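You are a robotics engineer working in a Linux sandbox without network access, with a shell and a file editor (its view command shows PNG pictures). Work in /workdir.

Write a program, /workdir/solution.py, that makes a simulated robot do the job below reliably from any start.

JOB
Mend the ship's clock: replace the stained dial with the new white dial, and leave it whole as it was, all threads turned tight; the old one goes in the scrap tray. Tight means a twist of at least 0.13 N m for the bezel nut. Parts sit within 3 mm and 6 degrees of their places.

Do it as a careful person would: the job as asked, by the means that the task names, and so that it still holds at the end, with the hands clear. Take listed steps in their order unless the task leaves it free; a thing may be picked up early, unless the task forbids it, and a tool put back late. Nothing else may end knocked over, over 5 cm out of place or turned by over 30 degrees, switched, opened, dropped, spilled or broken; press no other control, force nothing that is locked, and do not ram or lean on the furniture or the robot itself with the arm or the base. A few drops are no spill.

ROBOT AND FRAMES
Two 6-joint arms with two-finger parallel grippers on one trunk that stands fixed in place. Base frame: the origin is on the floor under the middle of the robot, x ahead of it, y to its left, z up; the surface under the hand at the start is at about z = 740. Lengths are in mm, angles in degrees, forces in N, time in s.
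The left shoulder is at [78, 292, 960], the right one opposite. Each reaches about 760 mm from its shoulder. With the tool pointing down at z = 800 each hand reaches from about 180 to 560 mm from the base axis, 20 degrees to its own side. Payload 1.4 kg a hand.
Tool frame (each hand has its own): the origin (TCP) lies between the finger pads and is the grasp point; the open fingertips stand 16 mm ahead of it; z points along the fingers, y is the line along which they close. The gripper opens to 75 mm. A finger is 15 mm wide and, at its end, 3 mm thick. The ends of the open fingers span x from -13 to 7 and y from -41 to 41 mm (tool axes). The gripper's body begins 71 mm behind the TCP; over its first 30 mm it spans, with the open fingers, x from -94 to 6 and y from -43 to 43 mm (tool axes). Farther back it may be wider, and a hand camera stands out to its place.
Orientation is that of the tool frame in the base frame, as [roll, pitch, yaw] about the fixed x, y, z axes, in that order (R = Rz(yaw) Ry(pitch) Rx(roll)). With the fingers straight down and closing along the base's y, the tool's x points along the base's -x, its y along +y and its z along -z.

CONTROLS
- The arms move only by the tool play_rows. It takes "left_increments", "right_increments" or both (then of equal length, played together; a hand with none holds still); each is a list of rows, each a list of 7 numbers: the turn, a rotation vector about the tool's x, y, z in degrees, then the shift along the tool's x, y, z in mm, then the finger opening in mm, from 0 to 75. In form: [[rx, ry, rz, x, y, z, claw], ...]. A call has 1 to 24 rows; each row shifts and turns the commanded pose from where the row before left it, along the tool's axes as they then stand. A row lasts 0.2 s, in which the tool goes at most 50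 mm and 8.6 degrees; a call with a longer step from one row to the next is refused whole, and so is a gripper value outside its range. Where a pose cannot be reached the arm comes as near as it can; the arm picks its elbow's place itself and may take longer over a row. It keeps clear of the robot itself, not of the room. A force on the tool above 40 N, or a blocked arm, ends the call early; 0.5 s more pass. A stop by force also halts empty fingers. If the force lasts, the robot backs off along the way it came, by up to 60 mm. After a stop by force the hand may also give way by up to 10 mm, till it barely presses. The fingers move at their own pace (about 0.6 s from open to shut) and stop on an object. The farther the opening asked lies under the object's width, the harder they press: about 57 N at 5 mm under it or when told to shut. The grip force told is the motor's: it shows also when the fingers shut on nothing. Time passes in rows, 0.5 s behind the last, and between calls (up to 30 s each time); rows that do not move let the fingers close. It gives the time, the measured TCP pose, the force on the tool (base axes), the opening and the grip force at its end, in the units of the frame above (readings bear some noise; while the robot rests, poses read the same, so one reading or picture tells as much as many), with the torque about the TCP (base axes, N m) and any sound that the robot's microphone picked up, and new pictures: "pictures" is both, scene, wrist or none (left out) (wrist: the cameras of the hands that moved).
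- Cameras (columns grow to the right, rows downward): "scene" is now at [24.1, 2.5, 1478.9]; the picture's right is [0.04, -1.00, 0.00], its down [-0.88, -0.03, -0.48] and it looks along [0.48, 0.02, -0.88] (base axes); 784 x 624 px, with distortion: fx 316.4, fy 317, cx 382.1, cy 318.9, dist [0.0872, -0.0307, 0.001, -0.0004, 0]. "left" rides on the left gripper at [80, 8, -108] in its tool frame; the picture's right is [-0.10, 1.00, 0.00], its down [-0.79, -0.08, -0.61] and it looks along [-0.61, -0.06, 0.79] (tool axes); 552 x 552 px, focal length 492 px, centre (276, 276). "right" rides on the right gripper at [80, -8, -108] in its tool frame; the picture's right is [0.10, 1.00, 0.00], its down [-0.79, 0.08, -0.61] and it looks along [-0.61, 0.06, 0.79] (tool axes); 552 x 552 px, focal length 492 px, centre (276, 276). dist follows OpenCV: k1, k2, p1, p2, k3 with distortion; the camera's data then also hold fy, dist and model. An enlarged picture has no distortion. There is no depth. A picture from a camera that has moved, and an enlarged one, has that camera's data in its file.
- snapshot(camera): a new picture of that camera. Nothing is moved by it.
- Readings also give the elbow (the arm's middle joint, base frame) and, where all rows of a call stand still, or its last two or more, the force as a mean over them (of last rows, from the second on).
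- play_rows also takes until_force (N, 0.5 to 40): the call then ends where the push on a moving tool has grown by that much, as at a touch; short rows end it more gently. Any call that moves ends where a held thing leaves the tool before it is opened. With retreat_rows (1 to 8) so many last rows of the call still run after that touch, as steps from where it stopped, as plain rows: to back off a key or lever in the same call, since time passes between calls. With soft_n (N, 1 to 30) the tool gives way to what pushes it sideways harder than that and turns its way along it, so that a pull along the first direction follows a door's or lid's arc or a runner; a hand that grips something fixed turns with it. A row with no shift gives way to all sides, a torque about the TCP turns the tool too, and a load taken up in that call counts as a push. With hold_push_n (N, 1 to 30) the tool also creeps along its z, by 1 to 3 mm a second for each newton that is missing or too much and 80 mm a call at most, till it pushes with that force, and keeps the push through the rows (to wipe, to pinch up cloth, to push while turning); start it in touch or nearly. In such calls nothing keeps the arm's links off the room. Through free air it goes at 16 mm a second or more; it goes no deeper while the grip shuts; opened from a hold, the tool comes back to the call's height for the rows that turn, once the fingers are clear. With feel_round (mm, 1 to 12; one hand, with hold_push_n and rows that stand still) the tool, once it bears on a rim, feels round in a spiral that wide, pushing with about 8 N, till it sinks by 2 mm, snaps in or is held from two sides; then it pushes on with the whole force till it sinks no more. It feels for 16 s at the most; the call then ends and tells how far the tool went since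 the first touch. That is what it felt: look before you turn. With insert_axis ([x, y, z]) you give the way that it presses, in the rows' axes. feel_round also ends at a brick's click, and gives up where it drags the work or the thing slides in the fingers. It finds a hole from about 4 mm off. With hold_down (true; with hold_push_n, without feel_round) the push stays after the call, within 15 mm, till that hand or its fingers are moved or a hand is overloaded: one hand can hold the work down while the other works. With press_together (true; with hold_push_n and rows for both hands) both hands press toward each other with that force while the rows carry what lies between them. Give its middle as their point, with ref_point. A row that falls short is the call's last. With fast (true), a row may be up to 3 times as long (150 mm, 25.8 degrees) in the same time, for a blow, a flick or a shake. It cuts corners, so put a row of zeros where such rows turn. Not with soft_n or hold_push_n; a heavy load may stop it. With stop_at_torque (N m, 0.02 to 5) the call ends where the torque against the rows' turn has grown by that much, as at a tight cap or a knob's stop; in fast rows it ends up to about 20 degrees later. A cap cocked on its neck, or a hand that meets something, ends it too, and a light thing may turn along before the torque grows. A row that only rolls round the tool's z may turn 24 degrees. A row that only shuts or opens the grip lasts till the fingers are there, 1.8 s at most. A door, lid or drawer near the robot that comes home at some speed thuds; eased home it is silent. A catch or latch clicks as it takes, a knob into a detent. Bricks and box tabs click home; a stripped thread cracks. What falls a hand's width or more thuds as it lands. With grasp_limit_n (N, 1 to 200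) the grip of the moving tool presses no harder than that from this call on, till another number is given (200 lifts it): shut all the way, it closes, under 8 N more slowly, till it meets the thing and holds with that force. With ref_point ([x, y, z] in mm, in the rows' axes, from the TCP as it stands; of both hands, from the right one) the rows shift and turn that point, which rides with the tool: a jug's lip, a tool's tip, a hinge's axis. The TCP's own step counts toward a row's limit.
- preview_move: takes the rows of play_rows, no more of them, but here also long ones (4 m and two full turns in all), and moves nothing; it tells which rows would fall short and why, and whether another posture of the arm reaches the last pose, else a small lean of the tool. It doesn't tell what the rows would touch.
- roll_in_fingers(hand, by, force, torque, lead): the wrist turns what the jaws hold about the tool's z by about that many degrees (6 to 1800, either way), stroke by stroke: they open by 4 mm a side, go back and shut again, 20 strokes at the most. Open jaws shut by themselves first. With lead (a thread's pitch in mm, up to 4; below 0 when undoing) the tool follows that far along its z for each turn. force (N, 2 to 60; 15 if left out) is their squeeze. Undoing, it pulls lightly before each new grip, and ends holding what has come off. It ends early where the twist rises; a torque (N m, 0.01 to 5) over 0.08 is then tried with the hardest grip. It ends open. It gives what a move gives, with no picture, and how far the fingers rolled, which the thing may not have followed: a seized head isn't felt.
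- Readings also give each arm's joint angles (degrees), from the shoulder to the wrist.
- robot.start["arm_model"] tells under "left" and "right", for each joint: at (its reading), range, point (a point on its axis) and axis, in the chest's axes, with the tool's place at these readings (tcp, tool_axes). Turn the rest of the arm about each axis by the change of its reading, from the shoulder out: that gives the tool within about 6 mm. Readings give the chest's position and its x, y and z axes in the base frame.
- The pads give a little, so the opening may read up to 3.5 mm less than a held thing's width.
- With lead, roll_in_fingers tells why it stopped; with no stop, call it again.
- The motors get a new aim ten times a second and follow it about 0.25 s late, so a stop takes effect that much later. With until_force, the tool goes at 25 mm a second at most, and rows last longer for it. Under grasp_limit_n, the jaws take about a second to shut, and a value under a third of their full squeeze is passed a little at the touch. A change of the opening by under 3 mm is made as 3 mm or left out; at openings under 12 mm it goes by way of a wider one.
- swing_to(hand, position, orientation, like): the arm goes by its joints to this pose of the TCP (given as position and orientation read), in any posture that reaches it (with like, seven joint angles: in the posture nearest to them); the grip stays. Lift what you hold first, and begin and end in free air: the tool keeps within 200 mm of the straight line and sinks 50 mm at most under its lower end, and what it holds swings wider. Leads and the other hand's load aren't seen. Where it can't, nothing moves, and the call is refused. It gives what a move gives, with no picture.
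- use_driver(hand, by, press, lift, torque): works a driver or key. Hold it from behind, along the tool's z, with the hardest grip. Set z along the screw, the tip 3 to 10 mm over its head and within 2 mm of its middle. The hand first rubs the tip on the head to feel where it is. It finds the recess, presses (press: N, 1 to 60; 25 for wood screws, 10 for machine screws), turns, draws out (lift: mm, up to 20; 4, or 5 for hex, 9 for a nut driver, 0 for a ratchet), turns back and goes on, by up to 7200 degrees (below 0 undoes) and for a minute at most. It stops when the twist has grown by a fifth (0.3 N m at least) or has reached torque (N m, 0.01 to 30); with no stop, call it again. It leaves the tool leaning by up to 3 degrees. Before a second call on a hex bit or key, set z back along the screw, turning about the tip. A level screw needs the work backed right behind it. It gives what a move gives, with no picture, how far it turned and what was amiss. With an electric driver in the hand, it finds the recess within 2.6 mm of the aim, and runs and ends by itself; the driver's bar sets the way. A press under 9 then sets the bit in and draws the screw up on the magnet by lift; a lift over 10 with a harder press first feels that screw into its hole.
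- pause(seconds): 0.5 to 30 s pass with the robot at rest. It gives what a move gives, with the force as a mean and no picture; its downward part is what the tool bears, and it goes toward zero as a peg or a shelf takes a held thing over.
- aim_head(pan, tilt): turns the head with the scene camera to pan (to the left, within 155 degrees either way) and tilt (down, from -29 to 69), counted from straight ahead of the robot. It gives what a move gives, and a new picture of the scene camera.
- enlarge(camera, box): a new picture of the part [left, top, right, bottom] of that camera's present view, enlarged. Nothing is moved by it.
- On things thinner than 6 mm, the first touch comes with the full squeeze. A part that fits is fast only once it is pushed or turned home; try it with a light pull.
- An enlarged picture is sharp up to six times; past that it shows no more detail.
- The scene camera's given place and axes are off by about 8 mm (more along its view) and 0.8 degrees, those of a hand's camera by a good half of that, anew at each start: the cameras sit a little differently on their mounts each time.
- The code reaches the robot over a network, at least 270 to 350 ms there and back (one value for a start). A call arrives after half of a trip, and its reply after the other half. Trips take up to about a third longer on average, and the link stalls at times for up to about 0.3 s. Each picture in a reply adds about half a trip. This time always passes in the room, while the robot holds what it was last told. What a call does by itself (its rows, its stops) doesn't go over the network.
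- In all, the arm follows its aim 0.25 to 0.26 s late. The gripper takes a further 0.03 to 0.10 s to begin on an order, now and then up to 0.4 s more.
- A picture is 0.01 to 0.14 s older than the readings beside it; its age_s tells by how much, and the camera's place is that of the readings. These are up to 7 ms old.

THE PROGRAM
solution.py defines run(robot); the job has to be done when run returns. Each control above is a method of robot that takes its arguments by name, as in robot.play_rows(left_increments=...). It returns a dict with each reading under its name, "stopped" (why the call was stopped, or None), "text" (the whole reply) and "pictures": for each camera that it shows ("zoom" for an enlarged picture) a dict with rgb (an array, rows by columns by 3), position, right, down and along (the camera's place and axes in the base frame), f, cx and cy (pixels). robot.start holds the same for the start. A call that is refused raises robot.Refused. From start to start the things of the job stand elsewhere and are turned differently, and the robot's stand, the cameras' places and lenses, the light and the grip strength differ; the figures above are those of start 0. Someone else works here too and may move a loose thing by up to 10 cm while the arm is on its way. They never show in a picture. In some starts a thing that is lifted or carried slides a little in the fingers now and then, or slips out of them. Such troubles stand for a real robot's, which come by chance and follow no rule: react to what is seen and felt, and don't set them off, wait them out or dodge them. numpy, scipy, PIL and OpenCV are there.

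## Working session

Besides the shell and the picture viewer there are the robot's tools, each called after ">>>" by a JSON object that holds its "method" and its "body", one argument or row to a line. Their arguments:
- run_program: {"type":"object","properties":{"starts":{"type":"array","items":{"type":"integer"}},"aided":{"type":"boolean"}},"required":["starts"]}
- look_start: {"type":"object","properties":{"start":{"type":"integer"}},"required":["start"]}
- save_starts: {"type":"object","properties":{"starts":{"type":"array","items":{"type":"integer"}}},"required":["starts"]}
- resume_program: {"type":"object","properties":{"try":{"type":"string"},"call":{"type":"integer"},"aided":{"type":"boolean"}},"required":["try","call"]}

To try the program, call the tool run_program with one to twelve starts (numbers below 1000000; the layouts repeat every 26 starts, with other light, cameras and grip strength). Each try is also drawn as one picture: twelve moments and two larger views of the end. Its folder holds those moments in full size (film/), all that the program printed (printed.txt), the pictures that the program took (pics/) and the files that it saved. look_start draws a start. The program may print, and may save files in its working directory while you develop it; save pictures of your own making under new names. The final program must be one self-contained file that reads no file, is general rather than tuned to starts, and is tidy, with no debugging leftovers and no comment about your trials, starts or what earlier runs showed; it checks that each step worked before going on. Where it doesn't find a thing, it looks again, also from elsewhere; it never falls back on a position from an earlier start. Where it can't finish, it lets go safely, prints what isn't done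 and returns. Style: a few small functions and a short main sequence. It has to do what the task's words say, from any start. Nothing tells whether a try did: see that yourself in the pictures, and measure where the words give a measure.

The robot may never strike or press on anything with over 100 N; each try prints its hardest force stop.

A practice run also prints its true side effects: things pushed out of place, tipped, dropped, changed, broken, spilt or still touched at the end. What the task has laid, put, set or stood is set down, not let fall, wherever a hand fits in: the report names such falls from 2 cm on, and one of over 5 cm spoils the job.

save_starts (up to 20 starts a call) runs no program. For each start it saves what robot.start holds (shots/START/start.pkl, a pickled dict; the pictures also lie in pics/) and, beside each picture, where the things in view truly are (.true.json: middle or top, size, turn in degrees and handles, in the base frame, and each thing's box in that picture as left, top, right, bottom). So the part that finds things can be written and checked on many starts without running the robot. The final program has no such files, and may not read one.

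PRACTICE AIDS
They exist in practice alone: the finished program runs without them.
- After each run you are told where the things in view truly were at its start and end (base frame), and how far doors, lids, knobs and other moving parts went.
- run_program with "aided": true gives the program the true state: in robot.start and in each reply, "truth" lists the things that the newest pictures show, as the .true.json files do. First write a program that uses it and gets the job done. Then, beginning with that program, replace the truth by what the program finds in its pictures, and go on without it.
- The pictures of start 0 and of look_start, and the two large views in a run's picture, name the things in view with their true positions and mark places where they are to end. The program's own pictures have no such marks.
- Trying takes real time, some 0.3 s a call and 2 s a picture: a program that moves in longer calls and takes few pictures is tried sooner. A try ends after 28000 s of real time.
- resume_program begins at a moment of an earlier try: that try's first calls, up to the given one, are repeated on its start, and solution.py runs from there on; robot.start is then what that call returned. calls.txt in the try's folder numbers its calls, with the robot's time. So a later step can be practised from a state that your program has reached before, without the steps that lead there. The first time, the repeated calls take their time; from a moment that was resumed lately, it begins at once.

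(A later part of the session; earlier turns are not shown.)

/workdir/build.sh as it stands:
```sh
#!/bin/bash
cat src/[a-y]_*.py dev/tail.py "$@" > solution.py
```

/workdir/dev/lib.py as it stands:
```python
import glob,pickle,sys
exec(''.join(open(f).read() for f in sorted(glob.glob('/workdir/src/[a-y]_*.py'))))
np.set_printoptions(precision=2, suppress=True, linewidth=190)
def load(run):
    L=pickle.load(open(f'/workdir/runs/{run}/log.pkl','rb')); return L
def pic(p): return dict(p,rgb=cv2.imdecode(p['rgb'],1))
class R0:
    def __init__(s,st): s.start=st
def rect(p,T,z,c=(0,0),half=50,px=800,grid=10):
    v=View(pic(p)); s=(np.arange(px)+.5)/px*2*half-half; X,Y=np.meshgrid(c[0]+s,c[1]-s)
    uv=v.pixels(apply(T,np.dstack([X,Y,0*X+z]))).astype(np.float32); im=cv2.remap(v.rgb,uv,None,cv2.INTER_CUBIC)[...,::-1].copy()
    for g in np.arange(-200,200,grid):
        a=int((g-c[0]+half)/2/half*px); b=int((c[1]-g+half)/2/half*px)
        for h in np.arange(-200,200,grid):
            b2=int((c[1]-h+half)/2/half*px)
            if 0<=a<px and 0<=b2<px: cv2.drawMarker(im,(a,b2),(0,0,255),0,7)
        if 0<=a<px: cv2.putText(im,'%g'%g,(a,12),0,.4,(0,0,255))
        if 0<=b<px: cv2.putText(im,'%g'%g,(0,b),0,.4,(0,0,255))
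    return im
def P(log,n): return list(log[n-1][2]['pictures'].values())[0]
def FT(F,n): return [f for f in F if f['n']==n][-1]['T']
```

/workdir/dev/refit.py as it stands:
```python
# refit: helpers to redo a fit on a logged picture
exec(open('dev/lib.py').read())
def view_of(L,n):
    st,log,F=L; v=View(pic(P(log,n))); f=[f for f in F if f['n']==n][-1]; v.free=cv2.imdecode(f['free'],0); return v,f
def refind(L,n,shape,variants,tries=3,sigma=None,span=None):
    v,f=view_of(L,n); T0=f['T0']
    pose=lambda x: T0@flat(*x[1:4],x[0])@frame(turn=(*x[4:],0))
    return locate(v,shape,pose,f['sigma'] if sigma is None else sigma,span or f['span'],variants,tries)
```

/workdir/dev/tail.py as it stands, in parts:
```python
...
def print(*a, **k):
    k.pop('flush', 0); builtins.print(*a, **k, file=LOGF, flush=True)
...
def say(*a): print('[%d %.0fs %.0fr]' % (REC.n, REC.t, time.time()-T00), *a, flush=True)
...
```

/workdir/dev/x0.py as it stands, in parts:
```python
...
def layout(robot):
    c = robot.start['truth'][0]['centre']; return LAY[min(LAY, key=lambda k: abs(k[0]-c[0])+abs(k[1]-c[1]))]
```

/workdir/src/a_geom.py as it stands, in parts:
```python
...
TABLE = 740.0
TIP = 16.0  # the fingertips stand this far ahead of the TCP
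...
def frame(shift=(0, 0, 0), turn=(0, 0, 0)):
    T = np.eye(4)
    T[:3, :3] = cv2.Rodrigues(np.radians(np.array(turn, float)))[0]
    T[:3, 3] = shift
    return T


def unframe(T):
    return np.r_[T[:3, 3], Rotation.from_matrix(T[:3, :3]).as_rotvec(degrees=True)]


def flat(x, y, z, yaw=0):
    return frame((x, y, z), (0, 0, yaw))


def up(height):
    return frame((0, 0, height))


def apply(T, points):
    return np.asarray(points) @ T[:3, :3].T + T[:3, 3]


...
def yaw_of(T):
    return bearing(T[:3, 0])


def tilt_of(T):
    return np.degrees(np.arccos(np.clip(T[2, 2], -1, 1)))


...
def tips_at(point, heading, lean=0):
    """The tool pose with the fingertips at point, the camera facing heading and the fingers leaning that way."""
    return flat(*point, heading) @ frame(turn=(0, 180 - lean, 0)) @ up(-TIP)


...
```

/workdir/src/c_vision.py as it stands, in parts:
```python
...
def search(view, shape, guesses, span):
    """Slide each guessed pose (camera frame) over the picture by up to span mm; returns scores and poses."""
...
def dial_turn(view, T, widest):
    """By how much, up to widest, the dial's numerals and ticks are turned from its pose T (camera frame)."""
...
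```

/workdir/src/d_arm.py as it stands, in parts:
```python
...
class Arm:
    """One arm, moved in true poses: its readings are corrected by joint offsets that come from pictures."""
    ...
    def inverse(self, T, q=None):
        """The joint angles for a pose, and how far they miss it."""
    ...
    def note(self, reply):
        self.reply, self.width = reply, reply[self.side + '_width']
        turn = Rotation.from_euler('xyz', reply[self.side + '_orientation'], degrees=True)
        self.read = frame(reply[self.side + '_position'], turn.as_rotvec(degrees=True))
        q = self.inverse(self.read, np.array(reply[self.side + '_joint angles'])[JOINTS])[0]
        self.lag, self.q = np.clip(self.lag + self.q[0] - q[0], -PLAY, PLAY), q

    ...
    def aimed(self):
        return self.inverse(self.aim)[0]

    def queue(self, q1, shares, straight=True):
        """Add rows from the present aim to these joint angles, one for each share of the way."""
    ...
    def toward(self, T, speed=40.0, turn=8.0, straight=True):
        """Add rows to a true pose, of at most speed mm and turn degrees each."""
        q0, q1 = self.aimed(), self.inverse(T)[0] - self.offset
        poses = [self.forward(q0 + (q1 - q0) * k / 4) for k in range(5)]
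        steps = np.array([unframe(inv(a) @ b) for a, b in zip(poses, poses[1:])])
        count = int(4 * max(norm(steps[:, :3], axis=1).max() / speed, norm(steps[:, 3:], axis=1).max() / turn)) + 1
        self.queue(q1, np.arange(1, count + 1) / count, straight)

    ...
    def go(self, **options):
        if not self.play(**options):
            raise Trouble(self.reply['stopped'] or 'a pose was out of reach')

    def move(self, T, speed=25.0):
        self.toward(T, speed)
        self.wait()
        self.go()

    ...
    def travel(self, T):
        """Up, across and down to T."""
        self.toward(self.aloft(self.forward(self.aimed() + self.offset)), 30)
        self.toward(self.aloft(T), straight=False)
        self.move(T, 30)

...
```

View /workdir/tmp/a.png

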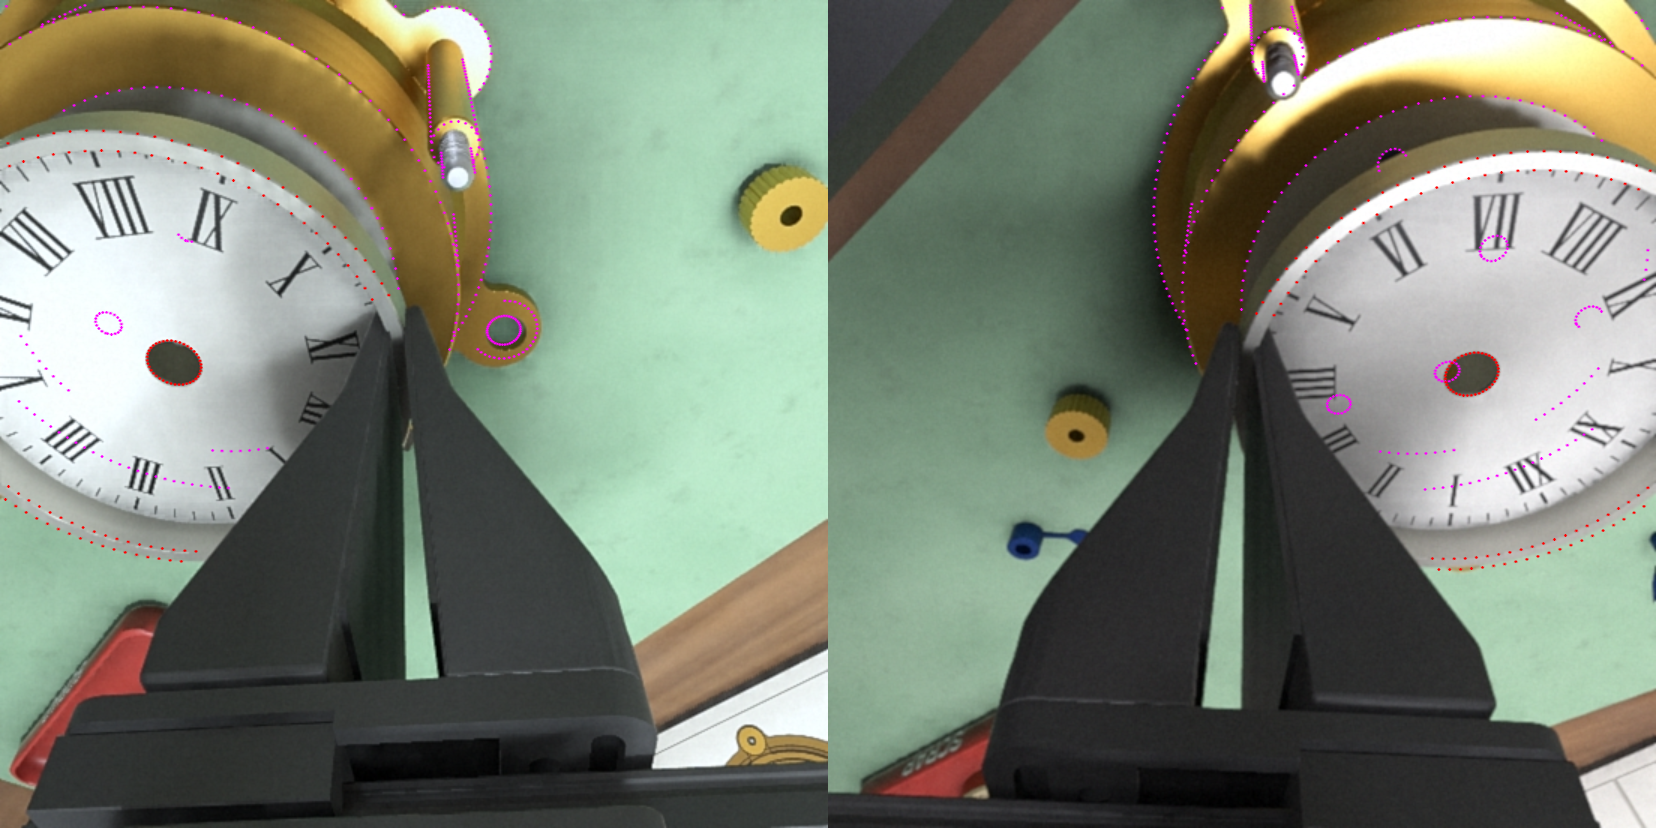

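```bash
cd /workdir && cat > tmp/r1.py <<'E'
exec(open('dev/refit.py').read())
def rd(r,h): return frame(r[h+'_position'],Rotation.from_euler('xyz',r[h+'_orientation'],degrees=True).as_rotvec(degrees=True))
for run,a,b,ns in (('018_start11',225,226,(224,227,228,229,230)),('018_start6',237,238,(236,239,240,241,242))):
    L=load(run); log=L[1]
    va,fa=view_of(L,a); vb,fb=view_of(L,b); Td=inv(vb.camera)@va.camera@fa['T']; Td=Td@flat(0,0,0,dial_turn(va,fa['T'],20))
    h='left' if 'left_increments' in log[a-2][1] else 'right'; R0=rd(log[a-2][2],h)
    C=vb.camera@fb['T']; D=inv(R0)@vb.camera@Td
    print(run,'clock yaw in read',yaw_of(C),tilt_of(C))
    for n in ns:
        r=log[n-1][2]; print(n,unframe(inv(C)@rd(r,h)@D),r[h+'_joint angles'],r[h+'_force'])
E
python tmp/r1.py
```

```text
018_start11 clock yaw in read -77.60041122737049 3.6127086267136095
224 [-2.01  0.95 71.23  0.01  0.35 -0.04] [36.3, 37.5, 0.0, 90.5, 55.8, 88.6, -13.1] [4.4, -2.7, -1.5]
227 [-0.92  0.29 68.12  0.19  0.23 -0.15] [36.5, 37.5, 0.0, 91.1, 54.9, 88.6, -13.0] [1.0, -1.1, -1.4]
228 [-0.73 -0.31 65.53  0.11 -0.04 -0.16] [36.5, 37.5, 0.0, 91.7, 54.1, 88.4, -13.0] [0.5, 0.1, -1.1]
229 [ 0.97  1.75 47.54  0.56 -0.5   0.32] [36.5, 39.0, 0.0, 93.5, 50.2, 88.5, -12.6] [0.5, -0.5, 5.9]
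230 [ 1.66  2.25 46.85  0.88 -0.91  0.7 ] [36.4, 38.6, 0.0, 94.2, 49.3, 88.4, -12.2] [-1.4, 1.4, 10.7]
018_start6 clock yaw in read -94.71983022026862 1.0705470311271486
236 [-0.69  0.65 71.03  0.23  0.19 -0.32] [59.9, 33.9, 0.0, 94.4, 51.0, 90.5, 104.6] [-1.5, -1.8, -0.3]
239 [-1.55 -0.2  68.27  0.17 -0.03 -0.12] [60.1, 34.4, 0.0, 94.1, 51.0, 90.6, 104.6] [-0.7, -0.3, 0.0]
240 [-1.37  0.58 67.25  0.24  0.05 -0.22] [60.0, 34.5, 0.0, 94.4, 50.6, 90.6, 104.6] [0.4, 0.3, 0.0]
241 [-1.96  1.09 43.87  0.43  0.28 -0.32] [60.0, 36.8, 0.0, 96.5, 45.9, 90.6, 104.6] [-0.3, 0.1, 4.2]
242 [-1.78  1.21 44.27  0.43  0.28 -0.32] [60.0, 36.7, 0.0, 96.6, 45.8, 90.6, 104.6] [0.5, 1.7, -0.6]
```

```bash
cd /workdir && cat > dev/joints.py <<'E'
exec(open('dev/refit.py').read())
def rd(r,h): return frame(r[h+'_position'],Rotation.from_euler('xyz',r[h+'_orientation'],degrees=True).as_rotvec(degrees=True))
def series(run,h):
    st,log,F=load(run); arm=Arm(R0(st),h); aim=arm.read; out=[]; qa=arm.q
    for n,(name,k,r) in enumerate(log,1):
        if name!='play_rows' or h+'_increments' not in k: continue
        rows=k[h+'_increments']; qs=[]
        for row in rows: aim=aim@frame(row[3:6],row[:3])
        q0=arm.q; arm.note(r)
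        if r['stopped'] or 'out of reach' in r['text'] or 'hold_push_n' in k: aim=arm.read
        qa0=qa; qa=arm.inverse(aim,arm.q)[0]
        out.append(dict(n=n,rows=len(rows),da=qa-qa0,dq=arm.q-q0,e=qa-arm.q,q=arm.q,claw=rows[-1][6],fast=k.get('fast',False),F=r[h+'_force'],z=arm.read[2,3]))
    return out
if __name__=='__main__':
  for o in series(sys.argv[1],sys.argv[2]):
    if int(sys.argv[3])<=o['n']<=int(sys.argv[4]): print('%3d %2d'%(o['n'],o['rows']),'da',' '.join('%6.2f'%x for x in o['da']),' dq',' '.join('%6.2f'%x for x in o['dq']),' e',' '.join('%5.2f'%x for x in o['e']))
E
python dev/joints.py 018_start11 left 112 230 | awk '$2==5 || $2>6'
```

```text
112 12 da   0.27   6.16   2.75  -9.06   0.47   0.21  dq   0.22   4.51   1.68  -6.66   0.19  -0.09  e  0.12  1.05  1.15 -1.56 -0.71  0.18
113  5 da  -0.18  -0.89  -1.09   1.34   0.71  -0.18  dq   0.02   0.25  -0.52  -0.02   0.34  -0.08  e -0.09 -0.08  0.58 -0.20 -0.34  0.08
116 14 da  37.11  12.98 -32.00  19.44  -0.60  21.54  dq  37.05  11.64 -31.02  19.31  -0.55  21.32  e  0.12  0.02  0.10  0.37 -0.05  0.17
118  5 da   0.25   1.09   1.48  -2.24  -0.01   0.35  dq   0.06   1.29   0.77  -1.77  -0.04   0.16  e  0.31 -0.19  0.81 -0.10 -0.01  0.36
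120  5 da   0.26   0.53   1.46  -1.95   0.01   0.40  dq   0.08   0.44   1.37  -1.70  -0.02   0.08  e  0.49 -0.09  0.90 -0.35  0.01  0.68
121  5 da   0.18   0.71   0.58  -1.35   0.03   0.32  dq   0.23   0.64   0.74  -1.37   0.09   0.23  e  0.44 -0.01  0.75 -0.33 -0.04  0.78
125  5 da  -0.00  -1.19  -2.32   3.81  -0.02  -0.22  dq  -0.06  -1.15  -2.30   3.65   0.07   0.04  e  0.16 -0.86  0.17  0.47 -0.07 -0.04
127 13 da -25.82  32.34 -46.98  14.70  -0.18  -8.96  dq -25.90  32.10 -48.61  16.77  -0.18  -9.08  e  0.23 -0.62  1.81 -1.59 -0.07  0.08
129 12 da  -0.08   2.51   4.15  -6.92  -0.23  -0.08  dq  -0.01   2.06   3.28  -6.43  -0.24  -0.01  e  0.15 -0.17  2.68 -2.09 -0.06  0.01
130  5 da  -0.00   0.26  -2.62   1.94   0.06  -0.01  dq  -0.01   1.17  -2.46   1.10  -0.01  -0.01  e  0.16 -1.08  2.53 -1.25  0.01  0.01
133 19 da  32.26 -38.51  55.62 -16.44   0.42 -49.61  dq  32.13 -40.04  57.69 -17.71   0.34 -49.79  e  0.37 -0.41  0.91 -0.09  0.16  0.26
135  5 da   0.36   1.50   3.28  -4.48   0.17   0.02  dq   0.21   1.23   3.31  -4.42   0.16   0.02  e  0.51 -0.15  0.88 -0.15  0.17  0.27
137  5 da   0.14   1.21   0.48  -1.59  -0.04  -0.09  dq   0.18   1.04   0.74  -1.77  -0.00   0.08  e  0.48  0.03  0.63  0.03  0.13  0.10
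138  5 da   0.00   0.86   0.18  -0.95   0.03  -0.13  dq   0.04   0.83   0.24  -0.87   0.10  -0.05  e  0.44  0.06  0.56 -0.05  0.07  0.02
147  9 da   0.00  -0.00   0.00  -0.00  -0.00   0.00  dq  -0.08   0.01  -0.08   0.81  -0.30  -1.29  e  0.40 -2.77 -1.33  2.73  0.78  1.46
151  5 da   0.00  -0.00   0.46  -0.00   0.21   0.16  dq  -0.06   0.13  -0.06  -0.06   0.34   0.36  e  0.30 -0.29  0.60 -0.02  0.29  0.80
158  5 da   0.23  -2.55  -2.78   5.51  -0.10   0.12  dq  -0.20  -1.31  -2.12   3.53  -0.05  -0.21  e  0.30 -0.93  0.49  0.35  0.05  0.21
159  8 da   2.29  -1.25  -2.35   5.81   3.31  -9.38  dq   2.07  -2.12  -2.40   6.37   3.13  -9.03  e  0.52 -0.06  0.54 -0.21  0.23 -0.14
161  5 da   0.42   2.04   2.92  -4.65   0.30  -0.35  dq   0.34   2.32   2.44  -4.34   0.17  -0.56  e  0.61 -0.33  1.02 -0.52  0.36  0.06
163  5 da   0.23   0.74   0.90  -1.73  -0.07   0.15  dq   0.36   0.59   1.04  -1.72   0.05  -0.04  e  0.48 -0.18  0.88 -0.52  0.25  0.25
164  5 da   0.00   0.87   0.32  -1.19   0.15   0.31  dq   0.00   0.88   0.23  -1.20   0.04   0.10  e  0.48 -0.20  0.97 -0.51  0.36  0.45
166  8 da  -0.61  -3.10  -3.61   6.58  -0.32  -0.43  dq  -0.42  -2.37  -2.82   5.60  -0.30  -0.14  e  0.27 -0.96  0.13  0.43  0.30  0.14
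168 14 da  15.77  30.96 -43.41  13.22  -0.09  62.67  dq  15.88  29.97 -44.16  14.15   0.16  62.62  e  0.17  0.03  0.88 -0.50  0.05  0.19
170 12 da   0.05   3.91   1.85  -5.56   0.23   0.44  dq  -0.11   3.04   1.09  -4.24  -0.02   0.29  e  0.32  0.89  1.64 -1.82  0.30  0.34
171  5 da  -0.36  -0.80  -1.59   1.67  -0.30  -0.34  dq  -0.28   0.69  -1.54   0.66   0.02  -0.38  e  0.24 -0.60  1.59 -0.80 -0.02  0.38
174 14 da -17.54 -36.66  45.58  -9.03  -0.05 -65.62  dq -17.45 -38.09  46.57  -9.44   0.12 -65.79  e  0.21 -0.19  0.75 -0.11 -0.09  0.21
177 14 da  -4.27   3.75  -5.58   1.99  -0.13  65.71  dq  -4.16   3.73  -5.12   1.67  -0.12  65.38  e  0.10 -0.16  0.29  0.20 -0.10  0.54
180 14 da  -4.11  -3.69   5.61  -1.90   0.19  65.66  dq  -4.20  -3.41   4.69  -1.26   0.01  65.61  e  0.18 -0.44  1.21 -0.44  0.08  0.59
183 14 da -53.77 -25.64   1.60  24.12   0.16 -80.51  dq -53.29 -24.74   1.63  23.39   0.26 -79.48  e -0.29 -1.34  1.18  0.29 -0.02 -0.43
201 19 da  62.39  25.71  -1.64 -24.08  -0.00 -50.88  dq  61.70  24.68  -0.75 -24.07  -0.13 -51.36  e  0.40 -0.31  0.29  0.28  0.11  0.04
204 14 da  -4.18   3.54  -5.59   1.93   0.07  65.68  dq  -3.96   3.41  -6.00   2.31   0.06  65.28  e  0.19 -0.18  0.70 -0.11  0.13  0.45
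207 14 da  -4.24  -3.70   5.61  -1.93  -0.08  65.85  dq  -4.30  -3.39   5.30  -1.92   0.06  66.03  e  0.25 -0.49  1.00 -0.12 -0.01  0.27
210 11 da -35.09  -7.85   1.74  -3.89   0.14 -65.79  dq -34.76  -7.39   2.57  -4.59   0.12 -65.08  e -0.08 -0.95  0.18  0.59  0.02 -0.44
212  8 da  -6.81  25.45 -14.53  -1.23   0.32   3.31  dq  -6.80  25.02 -15.47  -0.49   0.24   2.89  e -0.08 -0.52  1.11 -0.15  0.09 -0.02
214  5 da  -0.03   1.88   2.81  -4.01   0.30   0.21  dq  -0.02   1.69   2.80  -3.69   0.16   0.28  e -0.09 -0.33  1.12 -0.47  0.23 -0.08
216  5 da  -0.00   1.24   0.00  -1.20  -0.07  -0.03  dq  -0.03   1.09   0.19  -1.18   0.10  -0.03  e -0.06 -0.17  0.93 -0.49  0.07 -0.08
217  5 da   0.00   0.90   0.00  -0.95  -0.23  -0.02  dq   0.10   1.28  -0.22  -0.76  -0.01   0.00  e -0.16 -0.55  1.15 -0.68 -0.15 -0.10
219  9 da   0.21  -3.36  -2.82   6.25  -0.04   0.07  dq   0.15  -2.39  -2.47   5.16  -0.02   0.15  e -0.07 -1.52  0.82  0.40  0.02 -0.15
221 15 da  39.99  -8.42   3.19   5.15  -0.45 -15.04  dq  39.80  -9.03   2.50   5.95  -0.49 -15.28  e  0.12 -0.91  1.51 -0.40  0.06  0.09
224  5 da   0.30  -0.21   2.14  -1.76   0.07   0.21  dq   0.00  -0.16   2.47  -2.09  -0.05   0.00  e  0.42 -0.97  1.18 -0.07  0.18  0.30
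227  5 da   0.18  -0.00   0.60  -1.05  -0.22   0.23  dq   0.22   0.12   0.49  -0.83   0.04   0.12  e  0.38 -1.08  1.29 -0.28 -0.08  0.41
228  5 da  -0.00  -0.00   0.49  -0.83  -0.17   0.15  dq  -0.02   0.02   0.59  -0.77  -0.24  -0.02  e  0.39 -1.11  1.19 -0.35 -0.01  0.58
229 12 da  -0.13   3.10   2.29  -5.39   0.00   0.00  dq  -0.06   1.44   1.93  -4.01   0.04   0.44  e  0.31  0.55  1.55 -1.73 -0.05  0.15
```

```bash
cd /workdir && cat > dev/x3.py <<'E'
def main(robot):
    arm = Arm(robot, 'left'); other = Arm(robot, 'right'); other.travel(tips_at((280, -370, 975), 0))
    L = layout(robot); rng = np.random.default_rng(L)
    T = tips_at((380, 70, TABLE+150), -30 + 40*(L % 3 - 1)); arm.travel(up(25) @ T); arm.move(up(10) @ T, 3)
    def step(dq, tag, shares=(1,)):
        q0, p0 = arm.q, apply(arm.read, (0, 0, TIP)); a0 = apply(arm.aim, (0, 0, TIP))
        arm.queue(arm.aimed() + dq, shares); arm.go()
        say(tag, 'da', np.array(dq), 'dq', arm.q-q0, 'e', arm.aimed()-arm.q, 'dp', apply(arm.read, (0, 0, TIP))-p0, 'miss', apply(arm.read, (0, 0, TIP))-p0-apply(arm.aim, (0, 0, TIP))+a0)
    if L % 2 == 0:
        for j in (3, 4, 0):
            for s in (-1, 1, -1):
                for k in range(4 if j == 0 and s < 0 else 9): step(np.eye(6)[j]*0.12*s, 'J%d' % j)
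    else:
        for shares in ((1,), (.3, .7, 1), (.1, .3, .5, .7, .9, 1)):
            arm.move(up(25) @ T); arm.move(up(10) @ T, 3)
            for k in range(8): step(arm.inverse(up(-2) @ arm.aim)[0]-arm.aimed(), 'D%d' % len(shares), shares)
        for period in (1, 2):
            for k in range(12):
                arm.toward(frame(rng.normal(0, 2, 3)) @ T); q = arm.aimed()
                for i, a in enumerate(np.linspace(1, 0, 11)): arm.queue(q + a*(-1)**i*np.array([.6, .7, .7, .7, .5, .6]), [1]*period, False)
                arm.go(); say('DITHER%d' % period, 'e', arm.aimed()-arm.q, 'p', apply(arm.read, (0, 0, TIP))-apply(arm.aim, (0, 0, TIP)))
E
./build.sh dev/x0.py dev/x3.py
```

```text
(no output)
```

>>> {"method": "run_program", "body": {
  "starts": [0,11,3],
  "aided": true
}}

```text
start 0: the program ran to its end; ended at 85 s after 74 calls; force stops 0; side effects: none; picture: runs/019_start0/film.png
truly, at the start (base frame, mm): clock case middle [380.0, 77.0, 783.0], turned -106.0 degrees; white dial middle [629.0, 258.0, 745.0], turned -102.0 degrees; glazed bezel middle [365.0, 81.0, 800.0], turned -106.0 degrees; hour hand middle [382.0, 86.0, 792.0], turned -106.0 degrees; minute hand middle [377.0, 63.0, 800.0], turned -106.0 degrees; bezel nut middle [391.0, 10.0, 822.0], turned -106.0 degrees; bezel nut middle [426.0, 128.0, 822.0], turned -106.0 degrees; bezel nut middle [306.0, 99.0, 822.0], turned -106.0 degrees; stained dial middle [376.0, 78.0, 789.0], turned -106.0 degrees; scrap tray top [480.0, -232.0, 744.0], turned -90.0 degrees; scrap tray middle [480.0, -232.0, 748.0], turned -90.0 degrees; steel clamp nut middle [280.0, 472.0, 747.0], turned -90.0 degrees; red lock knob middle [338.0, 472.0, 746.0], turned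 -90.0 degrees; rest saddle middle [417.0, 474.0, 759.0], turned -90.0 degrees; ship clock leaflet middle [719.0, -111.0, 873.0], turned -101.0 degrees; tailstock middle [508.0, 469.0, 780.0], turned -90.0 degrees
truly, at the end (base frame, mm): clock case middle [380.0, 77.0, 783.0], turned -106.0 degrees; white dial middle [629.0, 258.0, 745.0], turned -102.0 degrees; glazed bezel middle [365.0, 81.0, 800.0], turned -106.0 degrees; hour hand middle [382.0, 86.0, 792.0], turned -106.0 degrees; minute hand middle [377.0, 63.0, 800.0], turned -106.0 degrees; bezel nut middle [391.0, 10.0, 822.0], turned -106.0 degrees; bezel nut middle [426.0, 128.0, 822.0], turned -106.0 degrees; bezel nut middle [306.0, 99.0, 822.0], turned -106.0 degrees; stained dial middle [376.0, 78.0, 789.0], turned -106.0 degrees; scrap tray top [480.0, -232.0, 744.0], turned -90.0 degrees; scrap tray middle [480.0, -232.0, 748.0], turned -90.0 degrees; ship clock leaflet middle [719.0, -111.0, 873.0], turned -101.0 degrees
calls 74 sim 84.9 real 113

start 11: the program ran to its end; ended at 159 s after 57 calls; force stops 0; side effects: none; picture: runs/019_start11/film.png
truly, at the start (base frame, mm): clock case middle [319.0, 55.0, 783.0], turned -63.0 degrees; white dial middle [438.0, 275.0, 745.0], turned -23.0 degrees; glazed bezel middle [305.0, 48.0, 800.0], turned -63.0 degrees; hour hand middle [315.0, 63.0, 792.0], turned -63.0 degrees; minute hand middle [327.0, 43.0, 800.0], turned -63.0 degrees; bezel nut middle [373.0, 14.0, 822.0], turned -63.0 degrees; bezel nut middle [318.0, 124.0, 822.0], turned -63.0 degrees; bezel nut middle [250.0, 21.0, 822.0], turned -63.0 degrees; stained dial middle [315.0, 54.0, 789.0], turned -63.0 degrees; scrap tray top [430.0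, -182.0, 744.0], turned -90.0 degrees; scrap tray middle [430.0, -182.0, 748.0], turned -90.0 degrees; ship clock leaflet middle [703.0, 135.0, 873.0], turned -94.0 degrees
truly, at the end (base frame, mm): clock case middle [319.0, 55.0, 783.0], turned -63.0 degrees; white dial middle [438.0, 275.0, 745.0], turned -23.0 degrees; glazed bezel middle [305.0, 48.0, 800.0], turned -63.0 degrees; hour hand middle [315.0, 63.0, 792.0], turned -63.0 degrees; minute hand middle [327.0, 43.0, 800.0], turned -63.0 degrees; bezel nut middle [373.0, 14.0, 822.0], turned -63.0 degrees; bezel nut middle [318.0, 124.0, 822.0], turned -63.0 degrees; bezel nut middle [250.0, 21.0, 822.0], turned -63.0 degrees; stained dial middle [315.0, 54.0, 789.0], turned -63.0 degrees; scrap tray top [430.0, -182.0, 744.0], turned -90.0 degrees; scrap tray middle [430.0, -182.0, 748.0], turned -90.0 degrees; ship clock leaflet middle [703.0, 135.0, 873.0], turned -94.0 degrees
calls 57 sim 159.2 real 211

start 3: the program ran to its end; ended at 164 s after 57 calls; force stops 0; side effects: none; picture: runs/019_start3/film.png
truly, at the start (base frame, mm): clock case middle [390.0, 44.0, 783.0], turned -43.0 degrees; white dial middle [395.0, 244.0, 745.0], turned 92.0 degrees; glazed bezel middle [380.0, 33.0, 800.0], turned -43.0 degrees; hour hand middle [384.0, 50.0, 792.0], turned -43.0 degrees; minute hand middle [402.0, 36.0, 800.0], turned -43.0 degrees; bezel nut middle [456.0, 24.0, 822.0], turned -43.0 degrees; bezel nut middle [366.0, 108.0, 822.0], turned -43.0 degrees; bezel nut middle [338.0, -12.0, 822.0], turned -43.0 degrees; stained dial middle [388.0, 41.0, 789.0], turned -43.0 degrees; scrap tray top [530.0, -182.0, 744.0], turned -90.0 degrees; scrap tray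 middle [530.0, -182.0, 748.0], turned -90.0 degrees
truly, at the end (base frame, mm): clock case middle [390.0, 44.0, 783.0], turned -43.0 degrees; white dial middle [395.0, 244.0, 745.0], turned 92.0 degrees; glazed bezel middle [380.0, 33.0, 800.0], turned -43.0 degrees; hour hand middle [384.0, 50.0, 792.0], turned -43.0 degrees; minute hand middle [402.0, 36.0, 800.0], turned -43.0 degrees; bezel nut middle [456.0, 24.0, 822.0], turned -43.0 degrees; bezel nut middle [366.0, 108.0, 822.0], turned -43.0 degrees; bezel nut middle [338.0, -12.0, 822.0], turned -43.0 degrees; stained dial middle [388.0, 41.0, 789.0], turned -43.0 degrees; scrap tray top [530.0, -182.0, 744.0], turned -90.0 degrees; scrap tray middle [530.0, -182.0, 748.0], turned -90.0 degrees; ship clock leaflet middle [763.0, 82.0, 873.0], turned -102.0 degrees
calls 57 sim 164.3 real 223
```

```bash
cd /workdir && python - <<'E'
import re,numpy as np
def vec(l,k): return np.array(re.search(k+r' \[([^\]]*)\]',l).group(1).split(),float)
for j in (3,4,0):
    L=[l for l in open('runs/019_start0/log.txt') if ' J%d '%j in l]
    print('J',j,'dq',' '.join('%.2f'%vec(l,'dq')[j] for l in L)); print('  |dp|',' '.join('%.2f'%np.linalg.norm(vec(l,'dp')[:2]) for l in L)); print('  e',' '.join('%.2f'%vec(l,' e')[j] for l in L))
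for s in (11,3):
    for t in ('D1','D3','D6'):
        L=[l for l in open('runs/019_start%d/log.txt'%s) if ' %s '%t in l]; print(s,t,' '.join('(%.1f %.1f %.1f)'%tuple(vec(l,'miss')) for l in L))
    for t in ('DITHER1','DITHER2'):
        L=[l for l in open('runs/019_start%d/log.txt'%s) if ' %s '%t in l]; p=np.array([vec(l,' p') for l in L]); e=np.array([vec(l,' e') for l in L]); print(s,t,p.mean(0).round(2),p.std(0).round(2),e.mean(0).round(2),e.std(0).round(2))
E
```

```text
J 3 dq -0.31 -0.28 0.01 0.01 -0.73 -0.10 0.02 0.00 -0.13 0.05 -0.03 -0.03 -0.01 0.09 0.12 -0.09 0.35 -0.01 0.08 -0.08 0.03 0.20 0.08 -0.04 -0.71 0.09 -0.17
  |dp| 0.53 0.59 0.10 0.10 3.50 1.15 0.00 0.00 0.43 0.32 0.45 0.10 0.10 2.21 0.43 0.03 0.58 0.22 0.09 0.09 0.10 1.05 0.68 0.28 1.05 0.34 0.77
  e -0.51 -0.35 -0.49 -0.62 -0.01 -0.03 -0.17 -0.29 -0.28 -0.21 -0.06 0.09 0.23 0.26 0.26 0.46 0.23 0.35 0.16 0.11 -0.04 -0.36 -0.56 -0.64 -0.05 -0.26 -0.22
J 4 dq -0.22 -0.00 0.00 0.09 -0.58 0.09 0.00 -0.03 -0.05 0.05 -0.00 -0.00 0.05 -0.08 0.26 0.05 0.14 -0.00 0.00 0.00 -0.36 0.09 0.02 0.00 0.02 -0.22 -0.17
  |dp| 0.57 0.61 0.54 0.25 1.07 0.61 0.10 0.40 0.23 0.17 0.42 0.22 1.39 0.97 0.86 0.91 1.02 0.14 0.00 0.22 0.62 0.78 1.80 0.10 1.30 0.15 1.47
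  e 0.04 -0.08 -0.21 -0.41 0.05 -0.15 -0.27 -0.36 -0.43 -0.36 -0.24 -0.12 -0.05 0.15 0.02 0.09 0.07 0.19 0.07 -0.05 0.19 -0.01 -0.15 -0.27 -0.41 -0.31 -0.26
J 0 dq -0.17 0.01 -0.20 -0.07 0.01 0.18 -0.07 0.10 -0.02 0.02 0.28 0.02 0.22 0.02 -0.00 -0.12 -0.06
  |dp| 1.51 0.10 0.99 0.50 0.10 1.21 0.30 0.62 0.03 0.44 1.68 0.23 1.33 0.14 0.67 1.07 0.36
  e -0.01 -0.14 -0.07 -0.12 -0.01 -0.07 0.12 0.13 0.27 0.37 0.22 0.32 0.21 0.07 -0.04 -0.05 -0.11
11 D1 (-0.2 0.6 -0.5) (-0.2 -0.0 -0.1) (0.1 -0.7 0.2) (-0.4 0.5 -1.2) (0.0 0.1 0.9) (0.5 -0.3 0.0) (-0.5 0.3 0.3) (-0.2 0.1 0.1)
11 D3 (0.9 -0.2 1.1) (0.6 -0.3 1.3) (-0.2 -0.3 0.7) (0.5 -0.2 -0.1) (-0.3 0.6 0.2) (-0.3 -0.7 0.0) (-1.0 1.2 -0.7) (1.0 -0.8 1.4)
11 D6 (0.9 -1.3 1.4) (-0.1 0.9 0.1) (0.2 0.1 -0.4) (-0.4 -0.6 0.8) (0.2 0.2 0.5) (0.4 0.1 0.2) (0.1 -0.5 1.1) (0.6 -0.2 0.5)
11 DITHER1 [-0.51 -0.23 -0.27] [0.41 0.68 0.74] [-0.11  0.02 -0.09  0.03 -0.1  -0.02] [0.09 0.09 0.18 0.17 0.08 0.09]
11 DITHER2 [-0.86 -0.85 -1.13] [0.35 0.6  0.7 ] [-0.23 -0.13 -0.06  0.06 -0.13  0.  ] [0.07 0.11 0.19 0.13 0.07 0.12]
3 D1 (0.3 0.2 0.7) (0.3 0.2 0.0) (0.7 -0.8 1.1) (-0.1 0.4 -1.0) (-0.7 0.0 -0.1) (0.5 0.2 0.2) (-0.4 -0.4 1.1) (0.4 -0.5 -0.7)
3 D3 (-0.0 0.6 1.2) (0.4 -0.9 0.4) (0.3 0.6 -0.1) (-0.5 0.1 -0.3) (0.1 0.4 0.4) (-0.9 -0.4 0.6) (-0.4 -0.0 -1.0) (0.2 0.5 0.7)
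3 D6 (0.6 -0.9 1.7) (0.8 -0.4 0.1) (0.2 -0.3 1.0) (-0.0 0.6 -0.3) (-1.2 0.4 -0.6) (0.3 -0.5 0.9) (0.5 -0.5 1.2) (-0.0 -0.0 -0.7)
3 DITHER1 [-0.66 -0.42  0.16] [0.72 0.77 0.86] [-0.15  0.02 -0.02 -0.06 -0.1  -0.01] [0.1  0.11 0.21 0.13 0.07 0.12]
3 DITHER2 [-0.59 -1.35  0.45] [0.66 0.7  1.07] [-0.25 -0.11  0.26 -0.19 -0.07  0.05] [0.09 0.12 0.33 0.19 0.08 0.13]
```

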